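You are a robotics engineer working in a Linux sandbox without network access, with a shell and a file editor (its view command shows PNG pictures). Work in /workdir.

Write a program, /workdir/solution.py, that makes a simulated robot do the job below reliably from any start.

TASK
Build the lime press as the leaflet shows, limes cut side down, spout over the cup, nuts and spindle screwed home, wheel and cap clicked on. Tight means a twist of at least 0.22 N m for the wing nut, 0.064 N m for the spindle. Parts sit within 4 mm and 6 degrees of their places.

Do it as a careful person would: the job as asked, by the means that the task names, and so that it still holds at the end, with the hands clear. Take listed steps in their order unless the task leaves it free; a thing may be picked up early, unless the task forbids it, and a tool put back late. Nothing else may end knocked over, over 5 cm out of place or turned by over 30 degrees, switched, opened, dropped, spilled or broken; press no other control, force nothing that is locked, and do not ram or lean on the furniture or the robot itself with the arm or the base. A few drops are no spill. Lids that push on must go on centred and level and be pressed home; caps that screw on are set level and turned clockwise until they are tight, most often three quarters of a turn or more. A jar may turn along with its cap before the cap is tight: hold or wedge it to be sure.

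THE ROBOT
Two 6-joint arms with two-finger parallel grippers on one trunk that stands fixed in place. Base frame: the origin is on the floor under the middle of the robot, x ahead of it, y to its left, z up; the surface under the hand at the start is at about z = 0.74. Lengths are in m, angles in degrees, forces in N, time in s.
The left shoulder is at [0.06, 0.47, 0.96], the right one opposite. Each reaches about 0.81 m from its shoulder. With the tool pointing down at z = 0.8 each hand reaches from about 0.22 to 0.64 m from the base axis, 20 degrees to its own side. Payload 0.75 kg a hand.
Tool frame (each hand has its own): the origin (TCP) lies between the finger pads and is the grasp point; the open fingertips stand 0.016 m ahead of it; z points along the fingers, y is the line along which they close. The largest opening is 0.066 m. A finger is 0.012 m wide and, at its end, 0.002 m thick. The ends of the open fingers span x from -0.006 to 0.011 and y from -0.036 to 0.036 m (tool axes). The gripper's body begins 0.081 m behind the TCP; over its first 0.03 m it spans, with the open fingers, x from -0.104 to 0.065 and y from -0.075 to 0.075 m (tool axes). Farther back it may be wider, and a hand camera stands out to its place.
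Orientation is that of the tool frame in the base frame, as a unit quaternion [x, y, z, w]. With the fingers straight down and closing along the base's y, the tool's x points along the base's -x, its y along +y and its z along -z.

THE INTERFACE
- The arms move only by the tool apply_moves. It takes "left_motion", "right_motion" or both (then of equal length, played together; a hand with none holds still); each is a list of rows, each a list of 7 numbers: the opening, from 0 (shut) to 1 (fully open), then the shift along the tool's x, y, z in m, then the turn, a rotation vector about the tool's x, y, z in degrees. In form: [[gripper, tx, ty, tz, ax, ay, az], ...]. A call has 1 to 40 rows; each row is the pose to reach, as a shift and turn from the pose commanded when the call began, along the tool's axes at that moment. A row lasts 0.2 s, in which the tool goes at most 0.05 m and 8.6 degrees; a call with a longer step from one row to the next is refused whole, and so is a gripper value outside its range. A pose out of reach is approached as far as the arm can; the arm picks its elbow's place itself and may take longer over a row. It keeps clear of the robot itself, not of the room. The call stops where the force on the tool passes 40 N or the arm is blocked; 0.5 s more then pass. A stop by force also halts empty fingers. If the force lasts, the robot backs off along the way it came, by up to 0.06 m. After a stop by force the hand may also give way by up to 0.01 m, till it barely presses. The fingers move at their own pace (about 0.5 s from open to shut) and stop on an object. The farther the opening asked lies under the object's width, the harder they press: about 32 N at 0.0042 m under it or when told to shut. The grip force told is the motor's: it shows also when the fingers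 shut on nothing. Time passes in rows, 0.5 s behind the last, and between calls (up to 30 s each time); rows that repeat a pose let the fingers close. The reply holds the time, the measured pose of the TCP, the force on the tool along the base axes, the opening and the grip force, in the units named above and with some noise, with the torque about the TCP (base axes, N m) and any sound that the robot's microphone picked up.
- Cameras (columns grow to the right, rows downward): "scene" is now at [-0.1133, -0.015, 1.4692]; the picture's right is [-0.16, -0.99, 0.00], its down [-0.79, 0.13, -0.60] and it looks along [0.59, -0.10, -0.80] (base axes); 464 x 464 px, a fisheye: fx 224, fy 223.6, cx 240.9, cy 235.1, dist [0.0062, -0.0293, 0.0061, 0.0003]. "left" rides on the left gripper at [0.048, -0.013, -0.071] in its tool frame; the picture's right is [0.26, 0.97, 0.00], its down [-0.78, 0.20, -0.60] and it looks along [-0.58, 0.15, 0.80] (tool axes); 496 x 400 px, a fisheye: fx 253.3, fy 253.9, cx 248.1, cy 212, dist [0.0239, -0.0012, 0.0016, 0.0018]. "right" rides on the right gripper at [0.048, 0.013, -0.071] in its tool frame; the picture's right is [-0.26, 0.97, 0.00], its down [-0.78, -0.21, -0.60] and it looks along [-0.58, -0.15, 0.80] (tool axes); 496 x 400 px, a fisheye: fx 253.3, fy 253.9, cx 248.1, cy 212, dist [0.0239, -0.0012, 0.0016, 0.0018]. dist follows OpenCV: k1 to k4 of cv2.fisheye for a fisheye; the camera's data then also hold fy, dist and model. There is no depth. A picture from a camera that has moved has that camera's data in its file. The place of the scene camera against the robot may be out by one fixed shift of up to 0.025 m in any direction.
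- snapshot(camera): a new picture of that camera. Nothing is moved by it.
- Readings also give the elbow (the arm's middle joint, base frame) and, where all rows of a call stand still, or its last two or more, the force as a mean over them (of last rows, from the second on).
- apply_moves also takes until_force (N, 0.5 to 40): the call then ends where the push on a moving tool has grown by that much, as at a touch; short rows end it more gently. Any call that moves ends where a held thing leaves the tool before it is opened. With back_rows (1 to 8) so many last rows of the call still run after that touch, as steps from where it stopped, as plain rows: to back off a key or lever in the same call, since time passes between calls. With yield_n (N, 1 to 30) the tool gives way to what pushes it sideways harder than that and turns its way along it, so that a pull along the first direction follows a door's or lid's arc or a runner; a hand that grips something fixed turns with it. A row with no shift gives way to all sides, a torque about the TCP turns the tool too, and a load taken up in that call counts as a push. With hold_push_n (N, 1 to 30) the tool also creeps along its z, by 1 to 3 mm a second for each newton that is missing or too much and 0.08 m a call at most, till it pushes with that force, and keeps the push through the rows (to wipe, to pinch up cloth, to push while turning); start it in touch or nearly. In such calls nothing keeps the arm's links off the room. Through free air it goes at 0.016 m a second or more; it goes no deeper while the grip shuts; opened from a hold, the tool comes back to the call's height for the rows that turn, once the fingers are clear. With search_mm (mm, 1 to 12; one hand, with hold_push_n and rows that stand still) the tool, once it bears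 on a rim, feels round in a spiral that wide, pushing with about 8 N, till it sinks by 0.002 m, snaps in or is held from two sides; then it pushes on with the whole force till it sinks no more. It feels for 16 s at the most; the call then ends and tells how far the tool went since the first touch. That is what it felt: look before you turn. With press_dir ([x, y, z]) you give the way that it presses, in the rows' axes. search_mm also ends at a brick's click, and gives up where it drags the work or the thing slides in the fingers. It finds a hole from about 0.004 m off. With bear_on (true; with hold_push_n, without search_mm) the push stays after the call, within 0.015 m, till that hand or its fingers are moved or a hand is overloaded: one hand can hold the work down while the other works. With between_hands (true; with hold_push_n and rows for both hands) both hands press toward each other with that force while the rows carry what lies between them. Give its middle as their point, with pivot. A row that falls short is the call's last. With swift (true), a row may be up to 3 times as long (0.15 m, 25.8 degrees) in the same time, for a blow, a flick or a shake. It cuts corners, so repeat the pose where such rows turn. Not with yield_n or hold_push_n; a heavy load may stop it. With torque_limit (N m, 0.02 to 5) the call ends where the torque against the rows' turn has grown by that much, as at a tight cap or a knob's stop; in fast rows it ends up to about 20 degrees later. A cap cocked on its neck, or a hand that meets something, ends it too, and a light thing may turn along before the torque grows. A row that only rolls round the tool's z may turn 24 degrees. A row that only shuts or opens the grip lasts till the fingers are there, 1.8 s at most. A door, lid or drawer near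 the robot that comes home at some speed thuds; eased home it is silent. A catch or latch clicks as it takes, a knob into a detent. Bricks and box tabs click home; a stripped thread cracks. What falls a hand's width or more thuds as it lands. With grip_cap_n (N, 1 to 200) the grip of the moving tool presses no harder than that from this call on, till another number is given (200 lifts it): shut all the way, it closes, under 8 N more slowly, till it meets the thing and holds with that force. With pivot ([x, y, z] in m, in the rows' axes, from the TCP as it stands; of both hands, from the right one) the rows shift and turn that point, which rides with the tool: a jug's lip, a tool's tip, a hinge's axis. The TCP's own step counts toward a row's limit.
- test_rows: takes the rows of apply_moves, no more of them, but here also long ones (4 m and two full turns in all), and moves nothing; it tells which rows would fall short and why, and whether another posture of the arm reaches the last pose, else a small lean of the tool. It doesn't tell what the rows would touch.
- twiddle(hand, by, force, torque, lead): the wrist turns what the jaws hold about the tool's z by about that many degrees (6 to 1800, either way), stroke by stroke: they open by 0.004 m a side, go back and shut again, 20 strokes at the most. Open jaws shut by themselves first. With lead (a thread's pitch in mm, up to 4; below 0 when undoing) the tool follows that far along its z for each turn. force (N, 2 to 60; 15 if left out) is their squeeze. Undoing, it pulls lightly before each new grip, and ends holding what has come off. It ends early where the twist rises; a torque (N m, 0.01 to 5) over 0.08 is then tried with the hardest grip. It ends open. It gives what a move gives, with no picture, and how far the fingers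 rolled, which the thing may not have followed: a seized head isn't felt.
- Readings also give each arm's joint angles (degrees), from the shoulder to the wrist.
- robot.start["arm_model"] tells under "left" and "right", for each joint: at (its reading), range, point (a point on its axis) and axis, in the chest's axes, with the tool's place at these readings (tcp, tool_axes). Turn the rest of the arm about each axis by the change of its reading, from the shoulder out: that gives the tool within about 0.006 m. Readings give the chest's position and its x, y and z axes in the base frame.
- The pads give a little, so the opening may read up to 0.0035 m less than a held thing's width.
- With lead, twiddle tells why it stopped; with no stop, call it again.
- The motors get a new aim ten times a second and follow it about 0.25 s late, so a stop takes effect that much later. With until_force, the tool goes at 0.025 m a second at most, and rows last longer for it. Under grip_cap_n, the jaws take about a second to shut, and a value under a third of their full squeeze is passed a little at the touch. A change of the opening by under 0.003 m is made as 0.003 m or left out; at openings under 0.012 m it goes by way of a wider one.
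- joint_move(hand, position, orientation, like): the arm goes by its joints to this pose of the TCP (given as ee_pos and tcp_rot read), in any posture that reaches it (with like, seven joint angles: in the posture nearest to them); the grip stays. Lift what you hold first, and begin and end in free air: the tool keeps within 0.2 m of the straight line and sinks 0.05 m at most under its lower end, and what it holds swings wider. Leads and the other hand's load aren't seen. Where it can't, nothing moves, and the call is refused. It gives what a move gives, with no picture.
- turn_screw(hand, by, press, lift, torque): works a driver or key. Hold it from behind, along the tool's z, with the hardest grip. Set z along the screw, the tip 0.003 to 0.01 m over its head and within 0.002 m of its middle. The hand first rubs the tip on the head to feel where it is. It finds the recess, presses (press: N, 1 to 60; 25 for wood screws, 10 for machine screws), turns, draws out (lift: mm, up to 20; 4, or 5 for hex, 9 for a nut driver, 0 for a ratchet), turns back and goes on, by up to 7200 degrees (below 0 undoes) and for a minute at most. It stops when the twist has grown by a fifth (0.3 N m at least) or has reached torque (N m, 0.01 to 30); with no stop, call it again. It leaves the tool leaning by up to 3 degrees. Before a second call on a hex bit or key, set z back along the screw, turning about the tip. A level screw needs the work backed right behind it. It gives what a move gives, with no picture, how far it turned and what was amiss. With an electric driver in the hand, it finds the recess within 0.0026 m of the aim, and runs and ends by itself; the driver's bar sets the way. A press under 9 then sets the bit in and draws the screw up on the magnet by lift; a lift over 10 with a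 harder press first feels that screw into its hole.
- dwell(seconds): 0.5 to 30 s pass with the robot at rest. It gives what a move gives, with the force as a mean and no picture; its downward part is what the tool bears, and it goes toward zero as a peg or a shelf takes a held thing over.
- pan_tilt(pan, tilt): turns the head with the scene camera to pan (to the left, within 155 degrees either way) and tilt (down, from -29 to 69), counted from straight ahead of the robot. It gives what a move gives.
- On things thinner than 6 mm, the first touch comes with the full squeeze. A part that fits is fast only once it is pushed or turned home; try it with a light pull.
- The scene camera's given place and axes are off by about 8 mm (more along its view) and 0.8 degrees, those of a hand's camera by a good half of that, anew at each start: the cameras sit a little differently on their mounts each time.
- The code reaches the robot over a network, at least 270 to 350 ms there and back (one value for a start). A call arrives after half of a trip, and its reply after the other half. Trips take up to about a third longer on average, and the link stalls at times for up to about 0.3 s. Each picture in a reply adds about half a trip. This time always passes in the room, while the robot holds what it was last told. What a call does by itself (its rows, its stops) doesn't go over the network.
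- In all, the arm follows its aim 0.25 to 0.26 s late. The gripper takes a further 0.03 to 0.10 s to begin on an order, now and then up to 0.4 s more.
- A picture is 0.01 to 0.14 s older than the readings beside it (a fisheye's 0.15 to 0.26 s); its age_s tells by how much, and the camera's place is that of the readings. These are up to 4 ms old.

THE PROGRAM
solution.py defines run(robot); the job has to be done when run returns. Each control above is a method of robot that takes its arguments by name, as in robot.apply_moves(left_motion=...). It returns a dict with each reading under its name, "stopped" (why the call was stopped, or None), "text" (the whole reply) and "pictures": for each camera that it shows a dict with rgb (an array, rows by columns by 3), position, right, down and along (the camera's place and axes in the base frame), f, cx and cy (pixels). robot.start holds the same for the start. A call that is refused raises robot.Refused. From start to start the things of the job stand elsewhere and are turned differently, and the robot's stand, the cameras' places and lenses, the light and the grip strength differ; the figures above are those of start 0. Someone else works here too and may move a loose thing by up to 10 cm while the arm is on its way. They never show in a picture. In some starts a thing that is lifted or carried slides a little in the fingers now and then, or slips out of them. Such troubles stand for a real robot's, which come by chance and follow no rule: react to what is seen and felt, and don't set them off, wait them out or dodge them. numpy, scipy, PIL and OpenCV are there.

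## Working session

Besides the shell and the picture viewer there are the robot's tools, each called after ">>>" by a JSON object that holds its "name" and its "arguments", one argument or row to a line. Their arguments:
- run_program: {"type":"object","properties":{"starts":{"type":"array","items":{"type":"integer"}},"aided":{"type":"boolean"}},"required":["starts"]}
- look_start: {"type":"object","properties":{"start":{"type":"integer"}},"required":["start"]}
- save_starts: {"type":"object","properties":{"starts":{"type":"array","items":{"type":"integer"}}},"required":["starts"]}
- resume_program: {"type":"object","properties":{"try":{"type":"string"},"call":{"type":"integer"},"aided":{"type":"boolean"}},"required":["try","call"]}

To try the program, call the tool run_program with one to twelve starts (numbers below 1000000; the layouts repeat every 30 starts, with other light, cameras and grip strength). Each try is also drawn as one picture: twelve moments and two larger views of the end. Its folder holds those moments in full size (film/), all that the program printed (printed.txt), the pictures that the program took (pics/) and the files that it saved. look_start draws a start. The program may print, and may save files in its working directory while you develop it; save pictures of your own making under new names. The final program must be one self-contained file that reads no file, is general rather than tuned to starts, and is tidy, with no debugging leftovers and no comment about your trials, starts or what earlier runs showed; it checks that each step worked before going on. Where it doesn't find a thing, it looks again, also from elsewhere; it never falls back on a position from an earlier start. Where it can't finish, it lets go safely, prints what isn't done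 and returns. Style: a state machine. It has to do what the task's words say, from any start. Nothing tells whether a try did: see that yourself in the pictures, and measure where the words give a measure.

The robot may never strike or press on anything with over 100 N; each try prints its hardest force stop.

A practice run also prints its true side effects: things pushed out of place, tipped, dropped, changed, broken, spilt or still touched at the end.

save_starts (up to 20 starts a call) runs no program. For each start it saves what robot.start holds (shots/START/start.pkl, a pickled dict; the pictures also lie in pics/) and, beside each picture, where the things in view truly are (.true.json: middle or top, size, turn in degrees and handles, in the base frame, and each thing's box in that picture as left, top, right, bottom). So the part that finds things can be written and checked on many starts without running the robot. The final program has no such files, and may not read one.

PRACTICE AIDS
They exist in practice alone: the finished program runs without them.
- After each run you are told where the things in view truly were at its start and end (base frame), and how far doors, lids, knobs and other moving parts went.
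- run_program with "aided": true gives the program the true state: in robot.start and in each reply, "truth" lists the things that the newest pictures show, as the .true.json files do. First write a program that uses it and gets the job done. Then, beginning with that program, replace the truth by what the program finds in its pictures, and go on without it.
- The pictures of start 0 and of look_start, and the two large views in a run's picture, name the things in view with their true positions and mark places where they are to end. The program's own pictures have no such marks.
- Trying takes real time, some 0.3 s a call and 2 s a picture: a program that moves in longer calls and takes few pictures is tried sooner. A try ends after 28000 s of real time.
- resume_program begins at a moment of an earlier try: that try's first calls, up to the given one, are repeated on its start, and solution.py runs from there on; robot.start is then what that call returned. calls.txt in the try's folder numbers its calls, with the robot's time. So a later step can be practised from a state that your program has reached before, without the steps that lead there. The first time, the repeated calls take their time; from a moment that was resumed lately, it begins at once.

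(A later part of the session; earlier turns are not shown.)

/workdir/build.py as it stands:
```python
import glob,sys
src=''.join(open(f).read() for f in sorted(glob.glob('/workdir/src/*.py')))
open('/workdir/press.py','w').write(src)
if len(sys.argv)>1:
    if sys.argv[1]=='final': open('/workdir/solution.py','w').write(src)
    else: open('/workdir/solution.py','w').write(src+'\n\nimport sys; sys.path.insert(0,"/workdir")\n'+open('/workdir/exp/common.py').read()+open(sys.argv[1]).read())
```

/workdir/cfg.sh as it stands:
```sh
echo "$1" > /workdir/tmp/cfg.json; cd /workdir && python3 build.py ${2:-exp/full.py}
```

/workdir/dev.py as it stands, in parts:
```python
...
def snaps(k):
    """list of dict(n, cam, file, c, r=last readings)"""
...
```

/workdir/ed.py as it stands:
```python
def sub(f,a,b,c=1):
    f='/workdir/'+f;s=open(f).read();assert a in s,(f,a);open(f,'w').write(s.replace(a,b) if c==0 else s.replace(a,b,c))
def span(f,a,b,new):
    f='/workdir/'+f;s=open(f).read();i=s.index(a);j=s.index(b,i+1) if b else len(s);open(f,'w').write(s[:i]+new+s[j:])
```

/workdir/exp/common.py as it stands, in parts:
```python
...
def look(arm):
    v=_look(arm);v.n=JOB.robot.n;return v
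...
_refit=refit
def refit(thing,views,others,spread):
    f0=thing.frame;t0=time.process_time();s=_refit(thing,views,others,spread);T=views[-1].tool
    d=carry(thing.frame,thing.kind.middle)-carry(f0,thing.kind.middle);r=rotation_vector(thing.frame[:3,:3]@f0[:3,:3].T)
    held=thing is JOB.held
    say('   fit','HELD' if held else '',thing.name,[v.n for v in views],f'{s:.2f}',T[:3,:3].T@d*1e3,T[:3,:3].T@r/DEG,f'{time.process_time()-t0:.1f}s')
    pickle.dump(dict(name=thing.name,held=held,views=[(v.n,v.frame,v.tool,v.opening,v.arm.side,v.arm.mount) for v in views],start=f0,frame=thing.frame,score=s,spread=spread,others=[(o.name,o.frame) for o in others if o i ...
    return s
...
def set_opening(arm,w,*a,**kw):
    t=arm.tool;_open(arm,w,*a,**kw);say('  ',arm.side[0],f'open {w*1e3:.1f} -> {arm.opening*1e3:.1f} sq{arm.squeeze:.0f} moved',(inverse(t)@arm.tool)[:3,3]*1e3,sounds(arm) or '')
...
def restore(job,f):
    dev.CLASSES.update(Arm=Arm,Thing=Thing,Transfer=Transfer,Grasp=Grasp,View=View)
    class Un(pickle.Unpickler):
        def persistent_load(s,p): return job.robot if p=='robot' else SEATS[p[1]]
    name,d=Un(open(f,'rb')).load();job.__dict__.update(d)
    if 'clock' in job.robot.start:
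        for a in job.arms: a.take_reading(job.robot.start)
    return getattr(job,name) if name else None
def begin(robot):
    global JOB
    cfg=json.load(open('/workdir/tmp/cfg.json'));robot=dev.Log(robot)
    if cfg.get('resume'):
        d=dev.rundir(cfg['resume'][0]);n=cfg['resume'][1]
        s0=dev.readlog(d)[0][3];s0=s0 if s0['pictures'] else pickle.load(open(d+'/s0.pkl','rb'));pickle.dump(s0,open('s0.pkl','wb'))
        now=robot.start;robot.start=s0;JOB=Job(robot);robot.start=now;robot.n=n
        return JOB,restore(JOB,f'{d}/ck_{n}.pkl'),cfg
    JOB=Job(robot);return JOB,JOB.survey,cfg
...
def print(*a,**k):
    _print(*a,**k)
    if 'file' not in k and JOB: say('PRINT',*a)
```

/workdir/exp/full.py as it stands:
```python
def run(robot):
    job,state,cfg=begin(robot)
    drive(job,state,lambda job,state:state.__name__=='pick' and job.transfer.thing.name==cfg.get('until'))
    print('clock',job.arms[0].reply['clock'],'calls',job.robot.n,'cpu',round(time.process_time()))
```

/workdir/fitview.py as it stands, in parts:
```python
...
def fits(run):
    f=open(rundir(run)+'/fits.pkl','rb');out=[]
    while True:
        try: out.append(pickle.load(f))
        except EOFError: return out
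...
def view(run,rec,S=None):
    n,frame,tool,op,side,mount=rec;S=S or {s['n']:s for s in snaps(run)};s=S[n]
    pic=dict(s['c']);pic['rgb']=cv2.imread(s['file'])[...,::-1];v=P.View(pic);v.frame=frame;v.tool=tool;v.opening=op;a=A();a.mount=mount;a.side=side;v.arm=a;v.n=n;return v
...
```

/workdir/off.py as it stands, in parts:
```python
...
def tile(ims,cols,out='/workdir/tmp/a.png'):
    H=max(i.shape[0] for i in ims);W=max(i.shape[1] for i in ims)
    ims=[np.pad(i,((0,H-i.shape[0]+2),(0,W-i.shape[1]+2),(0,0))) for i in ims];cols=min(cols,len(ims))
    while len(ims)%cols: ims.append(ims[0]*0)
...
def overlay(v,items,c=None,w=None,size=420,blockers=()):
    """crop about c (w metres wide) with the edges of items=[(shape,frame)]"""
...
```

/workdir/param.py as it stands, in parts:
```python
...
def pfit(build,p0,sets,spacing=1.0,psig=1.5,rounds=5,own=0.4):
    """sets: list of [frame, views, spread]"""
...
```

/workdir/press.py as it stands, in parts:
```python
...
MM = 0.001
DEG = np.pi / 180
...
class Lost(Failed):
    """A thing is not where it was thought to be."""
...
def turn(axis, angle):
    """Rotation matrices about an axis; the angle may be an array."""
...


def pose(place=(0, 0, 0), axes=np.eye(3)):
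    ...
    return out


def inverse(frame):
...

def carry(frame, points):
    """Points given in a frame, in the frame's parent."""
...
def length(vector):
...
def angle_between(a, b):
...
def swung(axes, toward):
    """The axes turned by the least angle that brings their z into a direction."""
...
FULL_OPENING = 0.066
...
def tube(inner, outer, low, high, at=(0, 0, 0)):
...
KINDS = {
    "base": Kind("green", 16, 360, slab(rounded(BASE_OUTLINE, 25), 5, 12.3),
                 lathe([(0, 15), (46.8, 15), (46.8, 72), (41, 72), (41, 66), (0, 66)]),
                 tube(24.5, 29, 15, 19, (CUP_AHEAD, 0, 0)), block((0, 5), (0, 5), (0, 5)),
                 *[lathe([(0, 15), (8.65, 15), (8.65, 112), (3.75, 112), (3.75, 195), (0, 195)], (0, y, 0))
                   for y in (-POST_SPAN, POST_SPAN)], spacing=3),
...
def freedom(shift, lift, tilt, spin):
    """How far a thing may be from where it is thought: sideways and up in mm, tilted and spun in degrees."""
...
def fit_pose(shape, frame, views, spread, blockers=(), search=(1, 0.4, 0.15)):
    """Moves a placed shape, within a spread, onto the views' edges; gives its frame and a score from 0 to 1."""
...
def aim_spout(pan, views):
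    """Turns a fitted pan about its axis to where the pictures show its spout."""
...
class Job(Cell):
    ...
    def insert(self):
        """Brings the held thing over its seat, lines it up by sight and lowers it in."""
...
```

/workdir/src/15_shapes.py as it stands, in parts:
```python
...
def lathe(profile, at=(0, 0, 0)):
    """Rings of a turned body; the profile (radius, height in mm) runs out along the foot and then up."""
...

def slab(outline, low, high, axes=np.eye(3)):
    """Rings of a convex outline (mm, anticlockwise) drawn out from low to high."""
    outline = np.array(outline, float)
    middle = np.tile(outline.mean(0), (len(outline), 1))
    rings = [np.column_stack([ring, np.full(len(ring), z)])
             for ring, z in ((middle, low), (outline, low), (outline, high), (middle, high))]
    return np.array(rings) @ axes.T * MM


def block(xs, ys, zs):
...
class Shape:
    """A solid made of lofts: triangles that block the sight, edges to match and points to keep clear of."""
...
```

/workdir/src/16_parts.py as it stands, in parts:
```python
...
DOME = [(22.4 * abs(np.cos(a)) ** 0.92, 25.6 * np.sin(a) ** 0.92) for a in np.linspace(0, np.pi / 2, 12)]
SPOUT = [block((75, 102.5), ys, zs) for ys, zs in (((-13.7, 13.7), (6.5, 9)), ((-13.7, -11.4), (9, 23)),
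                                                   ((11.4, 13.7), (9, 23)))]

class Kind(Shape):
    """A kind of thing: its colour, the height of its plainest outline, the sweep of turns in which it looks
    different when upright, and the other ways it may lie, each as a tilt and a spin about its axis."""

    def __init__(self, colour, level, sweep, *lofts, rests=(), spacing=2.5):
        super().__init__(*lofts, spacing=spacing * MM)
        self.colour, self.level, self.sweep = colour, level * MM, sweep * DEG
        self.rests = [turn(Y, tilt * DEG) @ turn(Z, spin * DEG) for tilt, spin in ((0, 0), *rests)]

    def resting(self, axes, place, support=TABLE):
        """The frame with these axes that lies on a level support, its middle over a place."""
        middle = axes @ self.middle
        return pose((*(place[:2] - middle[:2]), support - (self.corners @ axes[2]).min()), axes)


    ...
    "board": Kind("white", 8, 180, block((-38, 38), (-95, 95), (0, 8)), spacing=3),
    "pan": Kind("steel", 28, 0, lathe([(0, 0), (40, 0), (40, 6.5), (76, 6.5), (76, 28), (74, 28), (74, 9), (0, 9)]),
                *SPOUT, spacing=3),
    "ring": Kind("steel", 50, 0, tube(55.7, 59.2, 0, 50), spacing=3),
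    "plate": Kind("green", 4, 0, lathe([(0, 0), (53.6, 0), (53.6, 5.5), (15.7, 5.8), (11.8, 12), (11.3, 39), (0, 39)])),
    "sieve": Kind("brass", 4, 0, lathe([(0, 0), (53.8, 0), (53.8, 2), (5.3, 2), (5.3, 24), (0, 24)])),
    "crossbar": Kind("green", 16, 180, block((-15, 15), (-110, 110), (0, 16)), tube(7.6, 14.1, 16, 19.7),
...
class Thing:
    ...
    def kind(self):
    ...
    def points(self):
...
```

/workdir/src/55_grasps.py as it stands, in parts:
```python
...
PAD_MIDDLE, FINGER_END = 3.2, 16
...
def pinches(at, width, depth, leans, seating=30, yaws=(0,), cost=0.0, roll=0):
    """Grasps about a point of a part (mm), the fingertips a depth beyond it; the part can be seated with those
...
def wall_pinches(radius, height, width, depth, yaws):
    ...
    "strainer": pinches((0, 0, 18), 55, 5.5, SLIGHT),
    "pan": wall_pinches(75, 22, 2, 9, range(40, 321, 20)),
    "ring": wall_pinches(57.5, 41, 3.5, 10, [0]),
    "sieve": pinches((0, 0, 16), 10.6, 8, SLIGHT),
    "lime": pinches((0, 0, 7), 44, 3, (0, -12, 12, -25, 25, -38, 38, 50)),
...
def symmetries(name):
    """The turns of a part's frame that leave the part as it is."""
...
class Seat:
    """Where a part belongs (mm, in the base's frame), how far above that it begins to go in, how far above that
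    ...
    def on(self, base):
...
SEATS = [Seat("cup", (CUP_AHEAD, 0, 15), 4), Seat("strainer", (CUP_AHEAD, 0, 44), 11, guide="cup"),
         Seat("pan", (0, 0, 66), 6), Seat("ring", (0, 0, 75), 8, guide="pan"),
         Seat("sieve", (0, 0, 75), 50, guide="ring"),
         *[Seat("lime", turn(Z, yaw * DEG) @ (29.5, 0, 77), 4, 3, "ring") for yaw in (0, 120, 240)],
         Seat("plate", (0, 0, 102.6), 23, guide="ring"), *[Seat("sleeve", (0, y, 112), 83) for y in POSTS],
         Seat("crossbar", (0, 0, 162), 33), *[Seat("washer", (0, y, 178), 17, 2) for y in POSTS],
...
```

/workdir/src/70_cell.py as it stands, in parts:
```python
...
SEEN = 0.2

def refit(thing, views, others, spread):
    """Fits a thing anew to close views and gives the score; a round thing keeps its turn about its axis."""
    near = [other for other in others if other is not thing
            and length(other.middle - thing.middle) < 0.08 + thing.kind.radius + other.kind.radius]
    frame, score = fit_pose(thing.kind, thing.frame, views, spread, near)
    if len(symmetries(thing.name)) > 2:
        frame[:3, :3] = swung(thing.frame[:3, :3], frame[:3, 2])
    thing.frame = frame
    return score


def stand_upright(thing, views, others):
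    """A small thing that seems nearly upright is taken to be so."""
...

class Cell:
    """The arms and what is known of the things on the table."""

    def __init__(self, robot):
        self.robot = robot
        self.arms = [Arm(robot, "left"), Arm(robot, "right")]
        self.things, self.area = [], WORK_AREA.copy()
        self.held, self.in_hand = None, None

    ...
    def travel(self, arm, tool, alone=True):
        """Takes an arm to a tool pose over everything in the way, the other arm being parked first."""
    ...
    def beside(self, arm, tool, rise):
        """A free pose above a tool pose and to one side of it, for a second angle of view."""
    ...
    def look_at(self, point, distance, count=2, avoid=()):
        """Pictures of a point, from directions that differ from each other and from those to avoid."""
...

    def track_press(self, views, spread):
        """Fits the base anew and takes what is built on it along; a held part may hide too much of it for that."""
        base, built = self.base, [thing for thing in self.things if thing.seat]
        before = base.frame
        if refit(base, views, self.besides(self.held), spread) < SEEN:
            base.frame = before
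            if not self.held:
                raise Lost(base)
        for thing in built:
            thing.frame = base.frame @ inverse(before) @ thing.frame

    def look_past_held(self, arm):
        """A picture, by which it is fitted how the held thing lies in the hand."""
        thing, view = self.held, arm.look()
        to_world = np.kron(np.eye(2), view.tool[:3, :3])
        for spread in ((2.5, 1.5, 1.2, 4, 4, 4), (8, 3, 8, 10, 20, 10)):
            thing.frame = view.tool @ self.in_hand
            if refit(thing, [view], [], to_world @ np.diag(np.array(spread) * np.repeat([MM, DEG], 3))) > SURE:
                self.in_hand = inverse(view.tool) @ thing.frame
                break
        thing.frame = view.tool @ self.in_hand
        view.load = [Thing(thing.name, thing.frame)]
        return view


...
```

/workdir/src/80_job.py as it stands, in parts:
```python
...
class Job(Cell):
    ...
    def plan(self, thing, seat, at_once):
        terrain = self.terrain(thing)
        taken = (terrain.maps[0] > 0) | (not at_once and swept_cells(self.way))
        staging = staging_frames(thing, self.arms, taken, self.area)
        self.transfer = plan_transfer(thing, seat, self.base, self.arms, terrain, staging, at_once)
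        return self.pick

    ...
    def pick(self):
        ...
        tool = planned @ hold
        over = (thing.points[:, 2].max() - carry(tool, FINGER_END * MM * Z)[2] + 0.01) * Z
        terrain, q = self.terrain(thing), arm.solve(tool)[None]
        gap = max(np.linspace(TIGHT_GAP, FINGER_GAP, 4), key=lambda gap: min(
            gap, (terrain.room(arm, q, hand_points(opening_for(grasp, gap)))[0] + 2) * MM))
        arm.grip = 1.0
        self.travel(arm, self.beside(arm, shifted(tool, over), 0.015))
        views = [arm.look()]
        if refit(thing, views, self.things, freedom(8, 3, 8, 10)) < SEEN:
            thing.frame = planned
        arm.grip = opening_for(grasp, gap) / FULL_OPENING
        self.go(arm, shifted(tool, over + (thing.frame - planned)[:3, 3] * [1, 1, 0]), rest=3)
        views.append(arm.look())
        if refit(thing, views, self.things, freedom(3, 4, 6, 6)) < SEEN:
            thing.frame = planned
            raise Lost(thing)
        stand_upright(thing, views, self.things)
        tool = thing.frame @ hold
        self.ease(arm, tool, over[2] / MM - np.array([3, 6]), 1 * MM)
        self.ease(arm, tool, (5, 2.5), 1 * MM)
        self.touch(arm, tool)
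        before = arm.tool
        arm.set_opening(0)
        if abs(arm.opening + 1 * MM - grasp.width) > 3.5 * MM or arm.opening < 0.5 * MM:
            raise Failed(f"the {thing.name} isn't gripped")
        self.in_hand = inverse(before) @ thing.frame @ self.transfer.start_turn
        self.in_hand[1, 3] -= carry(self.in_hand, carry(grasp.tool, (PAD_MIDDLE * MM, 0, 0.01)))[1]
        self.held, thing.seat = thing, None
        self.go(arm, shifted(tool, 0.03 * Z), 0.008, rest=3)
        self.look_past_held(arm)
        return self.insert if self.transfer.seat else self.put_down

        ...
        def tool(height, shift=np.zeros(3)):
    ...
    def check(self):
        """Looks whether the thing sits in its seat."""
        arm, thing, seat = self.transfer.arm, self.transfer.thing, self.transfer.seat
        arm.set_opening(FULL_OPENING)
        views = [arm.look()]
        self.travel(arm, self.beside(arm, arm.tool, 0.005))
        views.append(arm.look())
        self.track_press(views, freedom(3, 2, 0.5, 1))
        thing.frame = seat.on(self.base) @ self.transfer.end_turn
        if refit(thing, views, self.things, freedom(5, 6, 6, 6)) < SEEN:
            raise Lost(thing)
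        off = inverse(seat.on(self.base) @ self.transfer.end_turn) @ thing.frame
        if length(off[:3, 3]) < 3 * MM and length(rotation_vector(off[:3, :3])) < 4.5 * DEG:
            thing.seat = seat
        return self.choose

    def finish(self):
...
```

```bash
cd /workdir && python3 - <<'E'
from ed import *
sub('src/15_shapes.py','def slab(','''def open_tube(inner, outer, low, high, gap):
    """A tube with a gap of twice this many degrees, which faces along x."""
    section = np.array([(inner, 0, low), (inner, 0, high), (outer, 0, high), (outer, 0, low)], float)
    rings = section @ turn(Z, -np.linspace(gap, 360 - gap, 54) * DEG)
    return np.concatenate([[0 * section + rings[0].mean(0)], rings, [0 * section + rings[-1].mean(0)]]) * MM


def slab(''')
E
python3 build.py exp/full.py; cat > tmp/pp.py <<'E'
import sys;sys.path.insert(0,'/workdir')
from param import *
import fitview as FV,off
from dev import snaps
sh=Shape(P.open_tube(74,76,9,28,10));t=sh.triangles;print('vol',np.linalg.det(t).sum()/6*1e9)
sets=[]
for run in ('020','021'):
    F=FV.fits(run);S={s['n']:s for s in snaps(run)}
    B=[f for f in F if f['name']=='pan' and not f['held'] and len(f['views'])==2]
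    for f in B:
        fr=f['frame']
        if f['views'][0][0]==161: fr=fr@P.pose(axes=turn(Z,-6*DEG))
        if f['views'][0][0]==205: continue
        sets.append([fr,[FV.view(run,r,S) for r in f['views']],P.freedom(2,2,1,2)])
def build(ri,ro,fl,un,gap,sr,sa,sh,w,wi,sl,st):
    return [lathe([(0,0),(40,0),(40,un),(ro,un),(ro,fl),(0,fl)]),P.open_tube(ri,ro,fl,28,gap),*[block((75,sl),ys,zs) for ys,zs in (((-w,w),(un,fl)),((-w,-wi),(fl,st)),((wi,w),(fl,st)))],*[lathe([(sa,fl),(sa,sh),(0,sh)],turn(Z,a*DEG)@(sr,0,0)) for a in range(30,360,60)]]
p0=dict(ri=74,ro=76,fl=10,un=7,gap=9,sr=63,sa=2.2,sh=16,w=13.7,wi=11.4,sl=102.5,st=23)
sh=pfit(build,p0,sets,spacing=1.5,rounds=7)
ims=[]
for f,W,_ in sets:
    for v in W[1:]:
        P.KINDS['pan']=sh;ims.append(off.overlay(v,[(sh,f)],P.carry(f,sh.middle),0.2,size=660))
off.tile(ims,3)
E
python3 tmp/pp.py
```

```text
vol 16876.927135559898
0.40 ri=73.0(0.3) ro=75.7(0.3) fl=8.9(0.1) un=10.2(0.5) gap=9.1(0.2) sr=63.3(0.3) sa=2.4(0.1) sh=15.4(0.3) w=13.7(0.2) wi=11.8(0.2) sl=104.3(0.5) st=22.8(0.4) [np.float64(0.1), np.float64(-1.5), np.float64(66.3), np.float64(66.8), np.float64(66.9)]
```

View /workdir/tmp/a.png

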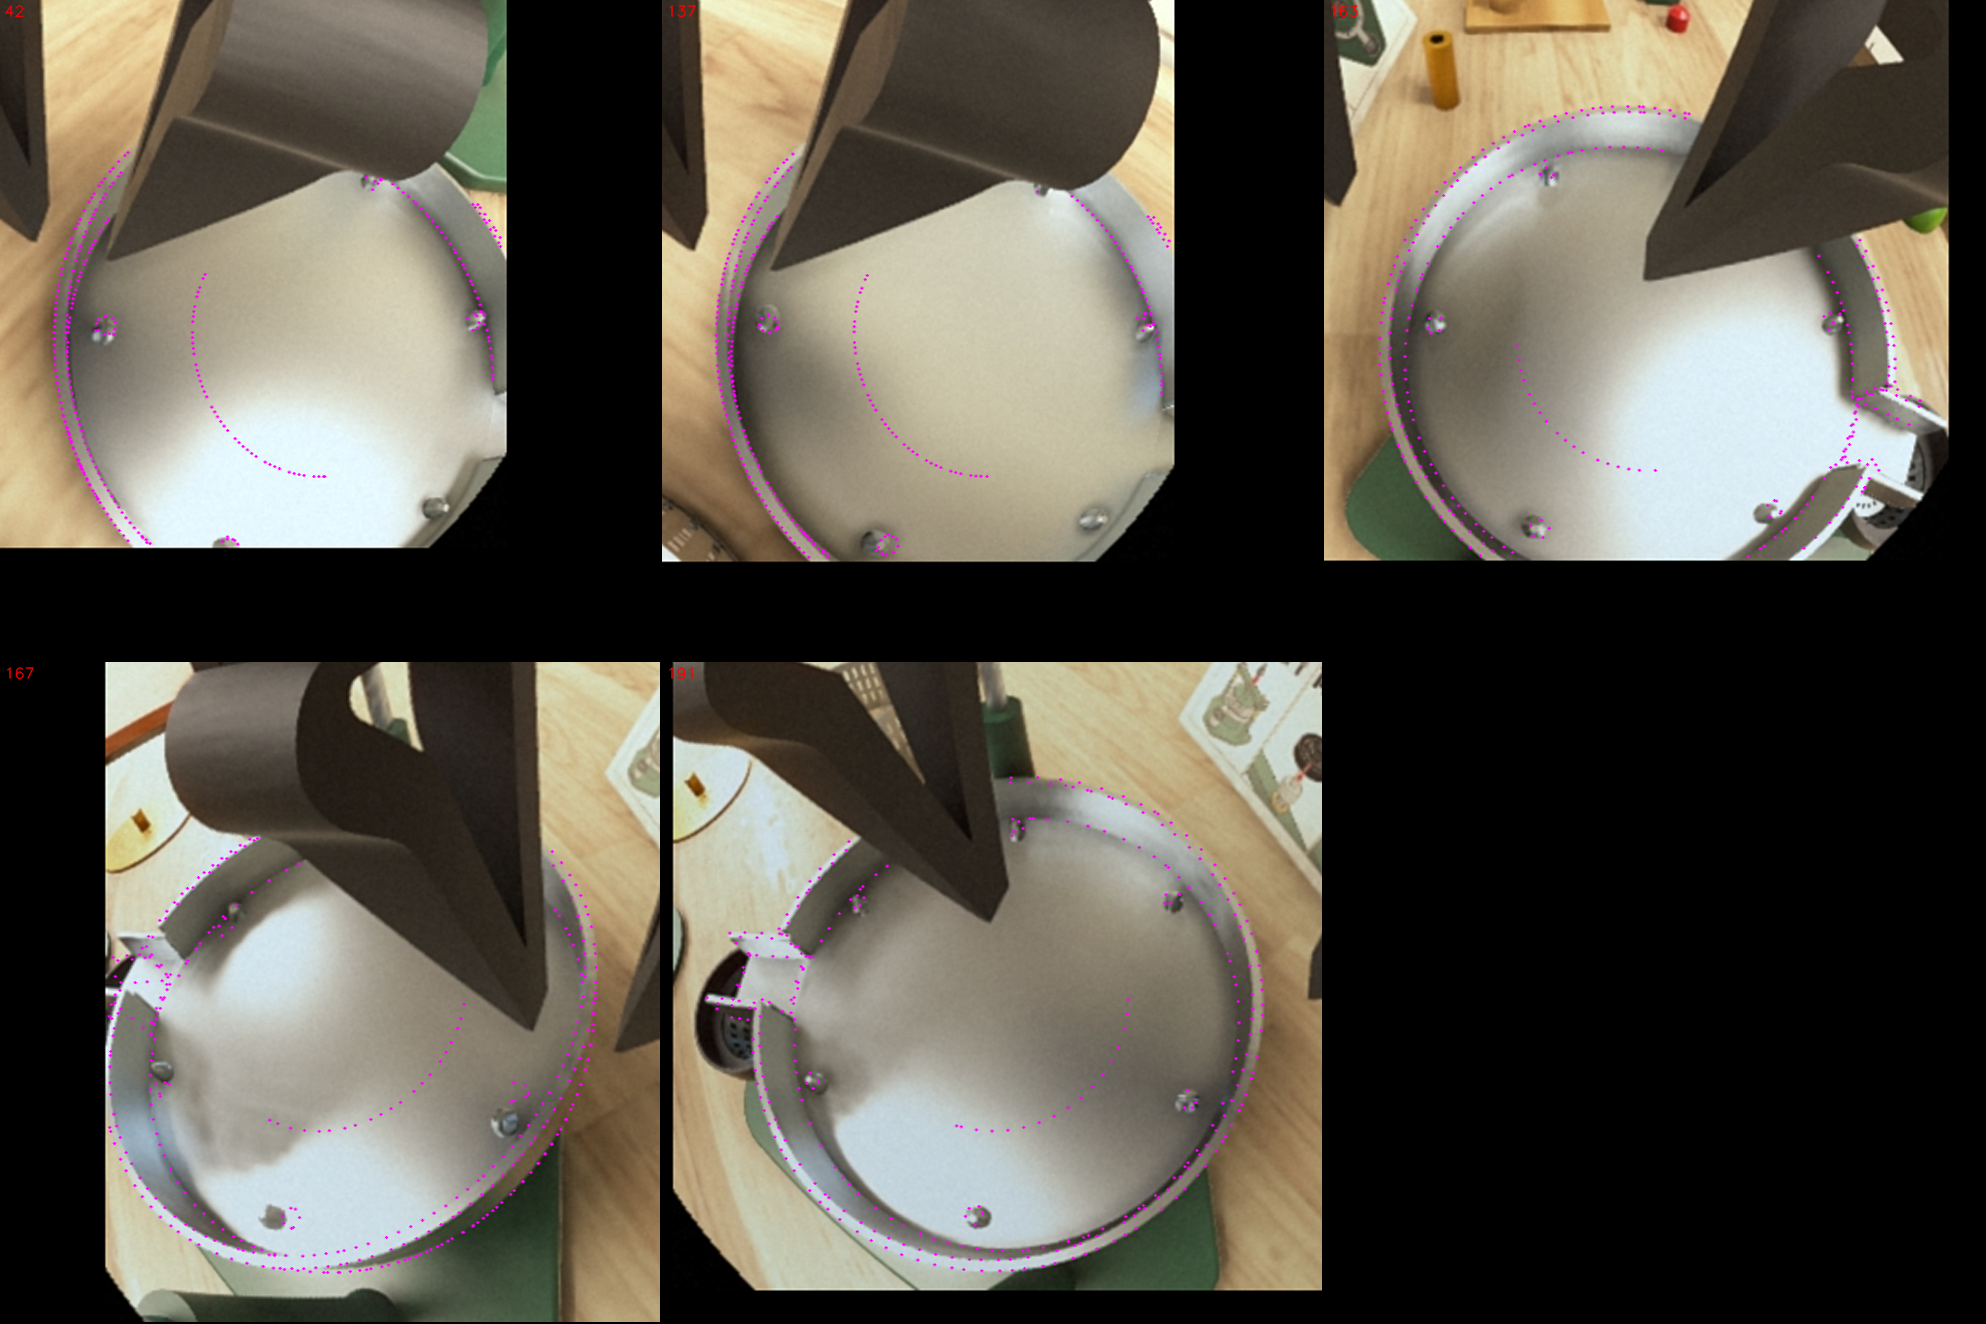

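```bash
cd /workdir && cat src/50_find.py
```

```text
# ---------------------------------------------------------------- finding things

CELL = 1.5 * MM
WORK_AREA = np.array([[0.13, -0.68], [0.85, 0.76]])
SURE, DOUBTFUL = 0.28, 0.2
SEARCH_ORDER = [("base",), ("leaflet", "rack", "board"),
                ("pan", "ring", "plate", "sieve", "crossbar", "lime", "wheel", "strainer", "cup", "cap", "sleeve"),
                ("washer", "spindle", "nut")]


def free_sight(view, tall):
    """From 0 to 1, how far each pixel is from the fingers and from the given tall things."""
    mask = view.clear_mask.copy()
    for thing in tall:
        cover = np.zeros_like(mask)
        columns, rows = np.clip(view.pixels(thing.points), 0, np.array(mask.shape[::-1]) - 1).astype(int).T
        cover[rows, columns] = 1
        cover = cv2.dilate(cover, np.ones((9, 9), np.uint8))
        mask[cv2.erode(cover, np.ones((5, 5), np.uint8)) > 0] = 0
    return np.minimum(cv2.distanceTransform(mask, cv2.DIST_L2, 3) / 10, 1) ** 2 + 1e-5 * view.clear_mask


class Chart:
    """The table as seen from above, put together from views, sharp at one height."""

    def __init__(self, views, level, area, tall):
        self.low, self.level = area[0], level
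        xs, ys = (np.arange(low, high, CELL) for low, high in area.T)
        grid = np.stack(np.broadcast_arrays(xs[:, None], ys, TABLE + level), -1)
        coarse = cv2.resize(grid, None, fx=0.25, fy=0.25)
        total, most = np.full((*grid.shape[:2], 4), 1e-20, np.float32), 0
        for view in views:
            sight = view.eye - coarse
            weight = unit(sight)[..., 2] ** 10 / (length(sight) / 0.3) ** 6
            fine = cv2.resize(np.dstack([view.pixels(coarse), weight]).astype(np.float32), grid.shape[1::-1])
            most = most + fine[..., 2] * view.sample(view.clear_mask * 255, fine[..., :2])
            weight = fine[..., 2] * view.sample(free_sight(view, tall).astype(np.float32), fine[..., :2])
            total += view.sample(cv2.cvtColor(view.rgb, cv2.COLOR_RGB2RGBA), fine[..., :2]) * weight[..., None]
        self.image = total[..., :3] / total[..., 3:] * 255
        self.tints = tints(self.image, 61)
        xx, xy, yy = cv2.split(edge_tensor(self.image))
        strength = np.hypot(xx - yy, 2 * xy) ** 0.5 + 1e-9
        self.edges = np.dstack([yy - xx, 2 * xy]) / (strength * (strength + 0.03))[..., None]
        blind = cv2.dilate((total[..., 3] < 1e-3 * most).astype(np.uint8), np.ones((3, 3), np.uint8)) > 0
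        self.edges[blind] = 0
        clutter = cv2.GaussianBlur(length(self.edges), (0, 0), 3) - length(cv2.GaussianBlur(self.edges, (0, 0), 3))
        self.tints["steel"] = 0.3 * self.tints["steel"] * ~blind + above(clutter, 0.22, 0.3)

    def stencil(self, kind, axes, cell):
        """What edges and colour to expect of a thing with these axes, around its middle."""
        frame = kind.resting(axes, np.zeros(2), 0)
        eye = carry(inverse(frame), 20 * Z)
        points, steps = kind.outline(eye)
        heights = np.abs(carry(frame, points)[:, 2] - self.level)
        kept = heights < heights.min() + 12 * MM
        kept[kept] = ~kind.hides(eye, points[kept])
        points, steps = carry(frame, points[kept]), steps[kept] @ axes.T
        body = carry(frame, kind.points)
        half = int(np.abs(body[:, :2]).max() / cell) + 5
        stencil = np.zeros((2 * half + 1, 2 * half + 1, 3), np.float32)
        doubled, share = 2 * bearing(steps), length(steps[:, :2]) / length(steps[:, :2]).sum()
        np.add.at(stencil, tuple(np.round(points[:, :2] / cell).astype(int).T + half),
                  np.column_stack([-np.cos(doubled), -np.sin(doubled), 0 * share]) * share[:, None])
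        inside = np.zeros(stencil.shape[:2], np.uint8)
        inside[tuple(np.round(body[:, :2] / cell).astype(int).T + half)] = 1
        inside = cv2.morphologyEx(inside, cv2.MORPH_CLOSE, np.ones((3, 3), np.uint8))
        border = cv2.dilate(inside, np.ones((7, 7), np.uint8)) - inside
        stencil[..., 2] = 0.5 * (inside / inside.sum() - 0.8 * border / border.sum())
        return stencil

    def guesses(self, kind, rest):
        """Frames where the chart looks like a thing lying in one way, with their scores, the best first."""
        shrink = 3 if kind.radius > 0.12 else 2 if kind.radius > 0.04 else 1
        cell = CELL * shrink
        layers = cv2.GaussianBlur(np.dstack([self.edges, self.tints[kind.colour]]), (0, 0), 0.8 * shrink)
        layers = layers[::shrink, ::shrink].copy()
        sweep = kind.sweep if rest[2, 2] > 0.99 else 2 * np.pi
        yaws = np.linspace(-sweep / 2, sweep / 2, int(sweep * kind.radius / cell / 3) + 1, endpoint=False)
        best, best_yaw = np.full(layers.shape[:2], -1, np.float32), np.zeros(layers.shape[:2])
        for yaw in yaws:
            stencil = self.stencil(kind, turn(Z, yaw) @ rest, cell)
            padded = cv2.copyMakeBorder(layers, *[len(stencil) // 2] * 4, cv2.BORDER_CONSTANT)
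            score = cv2.matchTemplate(padded, stencil, cv2.TM_CCORR)
            best_yaw[score > best] = yaw
            best = np.maximum(best, score)
        peaks = np.argwhere((best == cv2.dilate(best, np.ones((11, 11), np.uint8))) & (best > 0.08))
        return [(best[i, j], kind.resting(turn(Z, best_yaw[i, j]) @ rest, self.low + np.array([i, j]) * cell))
                for i, j in peaks]


def best_views(views, thing, others, count=4):
    """The views that show a thing best: near, and with little of it hidden."""
    points = thing.points[::len(thing.kind.points) // 40 + 1]
    worth = np.array([view.shows(view.pixels(points)).mean() / length(view.eye - thing.middle) ** 2 for view in views])
    for index in np.argsort(-worth)[:2 * count]:
        worth[index] *= 1 - hidden_by(others, views[index].eye, points).mean()
        worth[index] *= 1e3
    return [views[index] for index in np.argsort(-worth)[:count] if worth[index] > 0.1 * worth.max()]


def colour_agreement(thing, views, others):
    """The share of a thing's visible surface that has its colour."""
    stride = len(thing.kind.points) // 150 + 1
    points, normals = thing.points[::stride], thing.kind.normals[::stride] @ thing.frame[:3, :3].T
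    found = [0.0]
    for view in views:
        seen = points[((unit(view.eye - points) * normals).sum(1) > 0.3) & view.shows(view.pixels(points))]
        seen = seen[~hidden_by([thing, *others], view.eye, seen)]
        if len(seen):
            found += list(view.sample(view.tints[thing.kind.colour], view.pixels(seen)[None])[0])
    return float(np.mean(found))


def overlaps(thing, other):
    """Whether a thing's middle lies where another thing is."""
    if other.name in ("rack", "board") and thing.kind.radius < 0.05:
        return False
    if thing.name == "leaflet":
        return thing.middle[0] < other.middle[0] and other.name == "base"
    gap = length((other.points - thing.middle)[:, :2]).min()
    return gap < 6 * MM or length(thing.middle[:2] - other.middle[:2]) < min(0.7 * other.kind.radius, 0.05)


def aim_spout(pan, views):
    """Turns a fitted pan about its axis to where the pictures show its spout."""
    spout, frames = Shape(*SPOUT), [pan.frame @ pose(axes=turn(Z, yaw * DEG)) for yaw in range(0, 360, 3)]
    probes = [Probe(spout, frame, views, (), 80) for frame in frames]
    scores = [probe.strength(np.arange(-1.5, 2)).max(1).sum() / (len(probe.slope) + 30) if probe.scans else 0
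              for probe in probes]
    pan.frame = frames[np.argmax(scores)]


def judge(thing, views, others, spread=None):
    """Fits a thing to the views that show it best and tells how well its edges and colour agree."""
    near = [other for other in others if other is not thing
            and (other.name == "base" or length(other.middle - thing.middle) < 0.2)]
    good = best_views(views, thing, near)
    if spread is None:
        spread = freedom(6, 8, 14, 14) if thing.kind.radius < 0.05 else freedom(8, 2, 1, 4)
    thing.frame, score = fit_pose(thing.kind, thing.frame, good, spread, near)
    return score * min(1.0, (0.3 if thing.kind.radius < 0.05 else 0.7) + 4 * colour_agreement(thing, good, near))


def explore(thing, views, others):
    """Tries a small thing in every way that it may lie at its place, keeps the best and gives its score."""
    near = [other for other in others if other is not thing and length(other.middle - thing.middle) < 0.15]
    good, kind, options = best_views(views, thing, near, 3), thing.kind, []
    for rest in kind.rests:
        sweep = kind.sweep if rest[2, 2] > 0.99 else 2 * np.pi
        for yaw in np.arange(0, sweep + DEG, 20 * DEG):
            frame = kind.resting(turn(Z, yaw) @ rest, thing.middle, support_under(thing, others))
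            probe = Probe(kind, frame, good, near, 70)
            if len(probe.slope) > 12:
                step, merit = probe.best_move(freedom(0.45 * kind.radius / MM, 5, 10, 11), 3000)
                options.append((merit, Thing(thing.name, probe.moved(step))))
    rivals = [thing] + [option for _, option in sorted(options, key=lambda pair: -pair[0])[:4]]
    scores = [judge(rival, views, [other for other in others if other is not thing]) for rival in rivals]
    thing.frame = rivals[np.argmax(scores)].frame
    return max(scores)


def sightings(name, count, views, known, chart_at):
    """Fitted things of a kind beside the known ones, with their scores."""
    kind, found = KINDS[name], []
    for rest in kind.rests:
        levels = [kind.level] if rest[2, 2] > 0.99 else [8 * MM, 18 * MM]
        guesses, tried = [guess for level in levels for guess in chart_at(level).guesses(kind, rest)], []
        for _, frame in sorted(guesses, key=lambda guess: -guess[0]):
            thing = Thing(name, frame)
            if any(length(thing.middle - spot) < 9 * MM for spot in tried) or any(overlaps(thing, o) for o in known):
                continue
            tried.append(thing.middle)
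            thing.frame = shifted(frame, Z * (support_under(thing, known) - TABLE))
            thing.score = judge(thing, views, known)
            found.append(thing)
            if len(tried) >= count + (2 if kind.radius > 0.1 else 5):
                break
    found.sort(key=lambda thing: -thing.score)
    if len(kind.rests) > 1:
        for thing in found[:count + 5]:
            sure = [other for other in found if other.score > SURE]
            if len(assign([name] * count, sure, known)) < count and not any(overlaps(thing, other) for other in sure):
                thing.score = explore(thing, views, known)
    return found


def assign(names, seen, known):
    """Shares the spots where something is seen out among the names, so that the scores add up highest."""
    spots = []
    for thing in sorted(seen, key=lambda thing: -thing.score):
        rivals = [spot[thing.name] for spot in spots if thing.name in spot]
        if thing.score > DOUBTFUL and not any(overlaps(thing, other) for other in known + rivals):
            spot = next((spot for spot in spots if length(thing.middle[:2] - spot["middle"]) < 0.6 * min(thing.kind.radius, spot["radius"])), None)
            if spot is None:
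                spots.append(spot := {"middle": thing.middle[:2], "radius": thing.kind.radius})
            spot.setdefault(thing.name, thing)
    table = np.array([[spot[name].score if name in spot else 0 for spot in spots] for name in names])
    rows, columns = linear_sum_assignment(table.reshape(len(names), len(spots)), maximize=True)
    return [spots[column][names[row]] for row, column in zip(rows, columns) if table[row, column] > 0]


def find(names, views, known, area):
    """The things, one for each of the names if it is seen, that the views show beside the known ones."""
    found, charts = [], {}
    for group in SEARCH_ORDER:
        there = known + found
        masked = [thing for thing in there if thing.name not in ("rack", "board")]

        def chart_at(level):
            if (level, len(masked)) not in charts:
                charts[level, len(masked)] = Chart(views, level, area, masked)
            return charts[level, len(masked)]

        seen = [thing for name in group if name in names
                for thing in sightings(name, names.count(name), views, there, chart_at)]
        for thing in assign([name for name in names if name in group], seen, there):
            if thing.name == "pan":
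                aim_spout(thing, best_views(views, thing, there))
                judge(thing, views, there)
            found.append(thing)
    return found


def support_under(thing, known):
    """The height of the table, or of the fixture, under a thing's middle."""
    heights = [TABLE]
    for other in known:
        if other.name in ("rack", "board") and thing.kind.radius < 0.05:
            points = other.points
            heights += list(np.minimum(points[length((points - thing.middle)[:, :2]) < 4 * MM, 2], TABLE + 16 * MM))
    return max(heights)


def table_edge(views):
    """The x of the table's front edge, where the bright wood begins."""
    chart = Chart(views, 0, np.array([[0.1, -0.3], [0.4, 0.4]]), [])
    tone = np.log(chart.image[..., 1] + 20)
    bright = np.median(tone[-30:], 0)
    rise = np.median((tone[8:] - tone[:-8]) * (tone[8:] > bright - 0.3), 1)
    return 0.1 + CELL * (np.convolve(rise, np.ones(5), "same").argmax() + 4)
```

```bash
cd /workdir && cat > pf.py <<'E'
from param import *
import fitview as FV,off
from dev import snaps
def sets_of(name,runs,spread=(2,1,1,2),held=False,only=None):
    sets=[]
    for run in runs:
        F=FV.fits(run);S={s['n']:s for s in snaps(run)};seen=set()
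        for f in F[::-1]:
            ids=tuple(v[0] for v in f['views'])
            if f['name']==name and f['held']==held and (len(ids)==2 or held) and ids not in seen and f['score']>.2 and (only is None or ids[-1] in only):
                seen.add(ids);sets.append([f['frame'],[FV.view(run,r,S) for r in f['views']],P.freedom(*spread)])
    print([[v.n for v in s[1]] for s in sets])
    return sets
def show(name,sh,sets,w,size=400,cols=4,most=8):
    ims=[]
    for f,W,_ in sets:
        for v in W:
            P.KINDS[name]=sh;ims.append(off.overlay(v,[(sh,f)],P.carry(f,sh.middle),w,size=size))
    off.tile(ims[:most],cols)
E
cat > tmp/pp.py <<'E'
import sys;sys.path.insert(0,'/workdir')
from pf import *
sets=sets_of('sieve',['021'],only=range(200,260))
sh=pfit(lambda r,t,k,h:[lathe([(0,0),(r,0),(r,t),(k,t),(k,h),(0,h)])],dict(r=53.6,t=3,k=5.3,h=24),sets)
sets=sets_of('ring',['021'],only=range(190,220))
sh=pfit(lambda ri,ro,h:[tube(ri,ro,0,h)],dict(ri=55.7,ro=59.2,h=50),sets)
sets=sets_of('lime',['021'])
def build(r,h,e):
    return [lathe([(0,0),*[(r * abs(np.cos(a)) ** (e/10), h * np.sin(a) ** (e/10)) for a in np.linspace(0, np.pi / 2, 12)]])]
sh=pfit(build,dict(r=22.4,h=25.6,e=9.2),sets)
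show('lime',sh,sets,.08)
E
python3 tmp/pp.py
```

```text
[[249, 251], [221, 223]]
0.61 r=53.7(0.3) t=3.0(0.8) k=5.6(0.1) h=23.1(0.8) [np.float64(76.1), np.float64(-0.3)]
[[217, 219], [193, 195]]
0.54 ri=55.9(0.2) ro=59.3(0.2) h=49.7(0.2) [np.float64(76.6), np.float64(-0.0)]
[[283, 285], [279, 281], [253, 255]]
0.59 r=22.4(0.2) h=25.7(1.4) e=9.3(0.7) [np.float64(80.9), np.float64(82.7), np.float64(0.4)]
```

View /workdir/tmp/a.png

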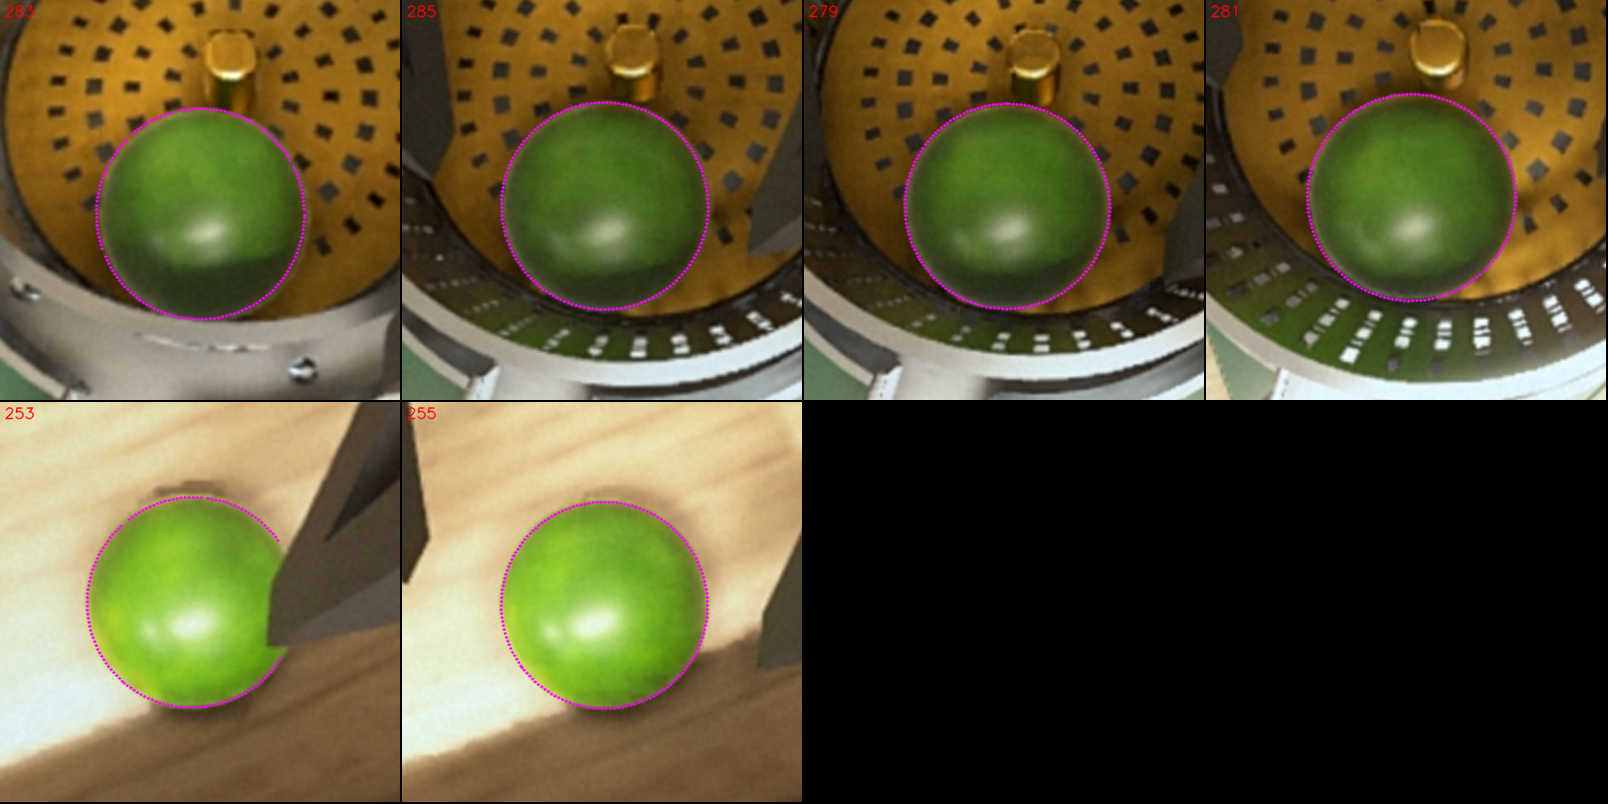

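```bash
cd /workdir && python3 - <<'E'
from ed import *
span('src/16_parts.py','SPOUT = [','\n\nclass Kind','''SPOUT = [block((75, 103), ys, zs) for ys, zs in (((-13.7, 13.7), (7, 10)), ((-13.7, -11.6), (10, 23)),
                                                 ((11.6, 13.7), (10, 23)))]
STUDS = [lathe([(2.4, 10), (2.4, 15.5), (0, 15.5)], turn(Z, yaw * DEG) @ (63.3, 0, 0)) for yaw in range(30, 360, 60)]
''')
span('src/16_parts.py','    "pan": Kind','    "ring": Kind','''    "pan": Kind("steel", 28, 0, lathe([(0, 0), (40, 0), (40, 7), (75.8, 7), (75.8, 9.8), (0, 9.8)]),
                open_tube(73.1, 75.8, 9.8, 28, 9.1), *SPOUT, *STUDS, spacing=3),
''')
sub('src/16_parts.py',"(53.8, 2), (5.3, 2), (5.3, 24)","(53.8, 3.5), (5.5, 3.5), (5.5, 24)")
sub('src/16_parts.py',"tube(55.7, 59.2, 0, 50)","tube(55.8, 59.2, 0, 50)")
f='src/55_grasps.py'
sub(f,"wall_pinches(75, 22, 2, 9","wall_pinches(74.5, 22, 2.7, 8")
sub(f,'"sieve": pinches((0, 0, 16), 10.6, 8','"sieve": pinches((0, 0, 16), 11, 8')
sub(f,'Seat("ring", (0, 0, 75), 8','Seat("ring", (0, 0, 76), 7')
sub(f,'Seat("sieve", (0, 0, 75), 50','Seat("sieve", (0, 0, 76), 50')
sub(f,"(29.5, 0, 77), 4, 3","(30, 0, 80), 3, 2")
sub(f,"(0, 0, 102.6), 23","(0, 0, 105.6), 20.4")
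f='src/70_cell.py'
span(f,'def refit','class Cell','''def refit(thing, views, others, *spreads, upright=False):
    """Fits a thing anew to close views and gives the score. Of several spreads, a wider one has to fit clearly
    better; the first may take a thing to stand upright. A round thing keeps its turn about its axis."""
    near = [other for other in others if other is not thing
            and length(other.middle - thing.middle) < 0.08 + thing.kind.radius + other.kind.radius]
    starts = [thing.frame] * len(spreads)
    if upright and angle_between(thing.frame[:3, 2], Z) < 20 * DEG:
        starts[0] = pose(thing.middle, swung(thing.frame[:3, :3], Z)) @ pose(-thing.kind.middle)
    fits = [fit_pose(thing.kind, start, views, spread, near) for start, spread in zip(starts, spreads)]
    frame, score = fits[np.argmax([score - 0.025 * index for index, (_, score) in enumerate(fits)])]
    if len(symmetries(thing.name)) > 2:
        frame[:3, :3] = swung(thing.frame[:3, :3], frame[:3, 2])
    thing.frame = frame
    return score


''')
span(f,'        thing, view = self.held, arm.look()','        view.load','''        thing, view = self.held, arm.look()
        thing.frame = view.tool @ self.in_hand
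        axes, lever = view.tool[:3, :3], thing.middle - carry(view.tool, np.array([PAD_MIDDLE, 0, 10]) * MM)
        about_pads = np.block([[axes, np.cross(axes.T, lever).T], [0 * axes, axes]]) * np.repeat([MM, DEG], 3)
        if refit(thing, [view], [], about_pads * (2, 1.2, 1.5, 2, 3, 2.5), about_pads * (7, 2, 7, 6, 20, 8)) > SEEN:
            self.in_hand = inverse(view.tool) @ thing.frame
        thing.frame = view.tool @ self.in_hand
''')
span(f,'    def track_press','    def track_press' and '        """Fits the base anew','''    def sight_spout(self, pan):
        """Finds from some way off how the pan lies and where its spout points."""
        views = self.look_at(carry(pan.frame, np.array([0.045, 0, 0.02])), 0.2)
        if refit(pan, views, self.things, freedom(4, 1.5, 0.5, 3), freedom(8, 6, 5, 3), upright=True) > SEEN:
            aim_spout(pan, views)
        if refit(pan, views, self.things, freedom(1.5, 1, 0.5, 3)) < SEEN:
            raise Lost(pan)
        return views

    def track_press(self, views, spread):
''')
f='src/80_job.py'
sub(f,"if refit(thing, views, self.things, freedom(8, 3, 8, 10)) < SEEN:","""spin = 0.3 if thing.name == "pan" else 8
        if refit(thing, views, self.things, freedom(8, 2, 0.5, spin), freedom(8, 4, 8, spin), upright=True) < SEEN:""")
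sub(f,"if refit(thing, views, self.things, freedom(3, 4, 6, 6)) < SEEN:","if refit(thing, views, self.things, freedom(3, 2.5, 0.5, spin), freedom(4, 4, 6, spin), upright=True) < SEEN:")
sub(f,"        stand_upright(thing, views, self.things)\n","")
sub(f,"if abs(arm.opening + 1 * MM - grasp.width) > 3.5 * MM or","if abs(arm.opening + 1.5 * MM - grasp.width) > 4 * MM or")
sub(f,"""        terrain = self.terrain(thing)
        taken""","""        if thing.name == "pan":
            self.sight_spout(thing)
        terrain = self.terrain(thing)
        taken""")
span(f,'        arm.set_opening(FULL_OPENING)\n        views = [arm.look()]','        off = inverse','''        arm.set_opening(FULL_OPENING)
        if thing.name == "pan":
            views = self.sight_spout(thing)
        else:
            views = [arm.look()]
            self.travel(arm, self.beside(arm, arm.tool, 0.005))
            views.append(arm.look())
        self.track_press(views, freedom(3, 2, 0.5, 1))
        if thing.name != "pan":
            thing.frame = seat.on(self.base) @ self.transfer.end_turn
        if refit(thing, views, self.things, freedom(2, 1.2, 0.7, 1), freedom(5, 6, 6, 3), upright=True) < SEEN:
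            raise Lost(thing)
''')
sub('exp/common.py',"def refit(thing,views,others,spread):","def refit(thing,views,others,*spread,**kw):")
sub('exp/common.py',"_refit(thing,views,others,spread)","_refit(thing,views,others,*spread,**kw)")
E
ls runs/021_start0/ck*; bash cfg.sh '{"resume":["020",133],"until":"nut"}'; python3 -c "
import pickle,press" ; ls runs/020_start0/ck*
```

```text
runs/021_start0/ck_159.pkl
runs/021_start0/ck_163.pkl
runs/021_start0/ck_175.pkl
runs/021_start0/ck_187.pkl
runs/021_start0/ck_191.pkl
runs/021_start0/ck_203.pkl
runs/021_start0/ck_215.pkl
runs/021_start0/ck_219.pkl
runs/021_start0/ck_232.pkl
runs/021_start0/ck_247.pkl
runs/021_start0/ck_251.pkl
runs/021_start0/ck_263.pkl
runs/021_start0/ck_277.pkl
runs/021_start0/ck_281.pkl
runs/021_start0/ck_291.pkl
runs/020_start0/ck_102.pkl
runs/020_start0/ck_116.pkl
runs/020_start0/ck_129.pkl
runs/020_start0/ck_133.pkl
runs/020_start0/ck_147.pkl
runs/020_start0/ck_151.pkl
runs/020_start0/ck_38.pkl
runs/020_start0/ck_50.pkl
runs/020_start0/ck_58.pkl
runs/020_start0/ck_75.pkl
runs/020_start0/ck_88.pkl
runs/020_start0/ck_98.pkl
```

```bash
cd /workdir && python3 - <<'E'
from ed import *
sub('exp/common.py',"        return JOB,restore(JOB,f'{d}/ck_{n}.pkl'),cfg","        state=restore(JOB,f'{d}/ck_{n}.pkl')\n        return JOB,getattr(JOB,cfg['state']) if 'state' in cfg else state,cfg")
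E
bash cfg.sh '{"resume":["020",133],"state":"choose","until":"nut"}'
```

```text
(no output)
```

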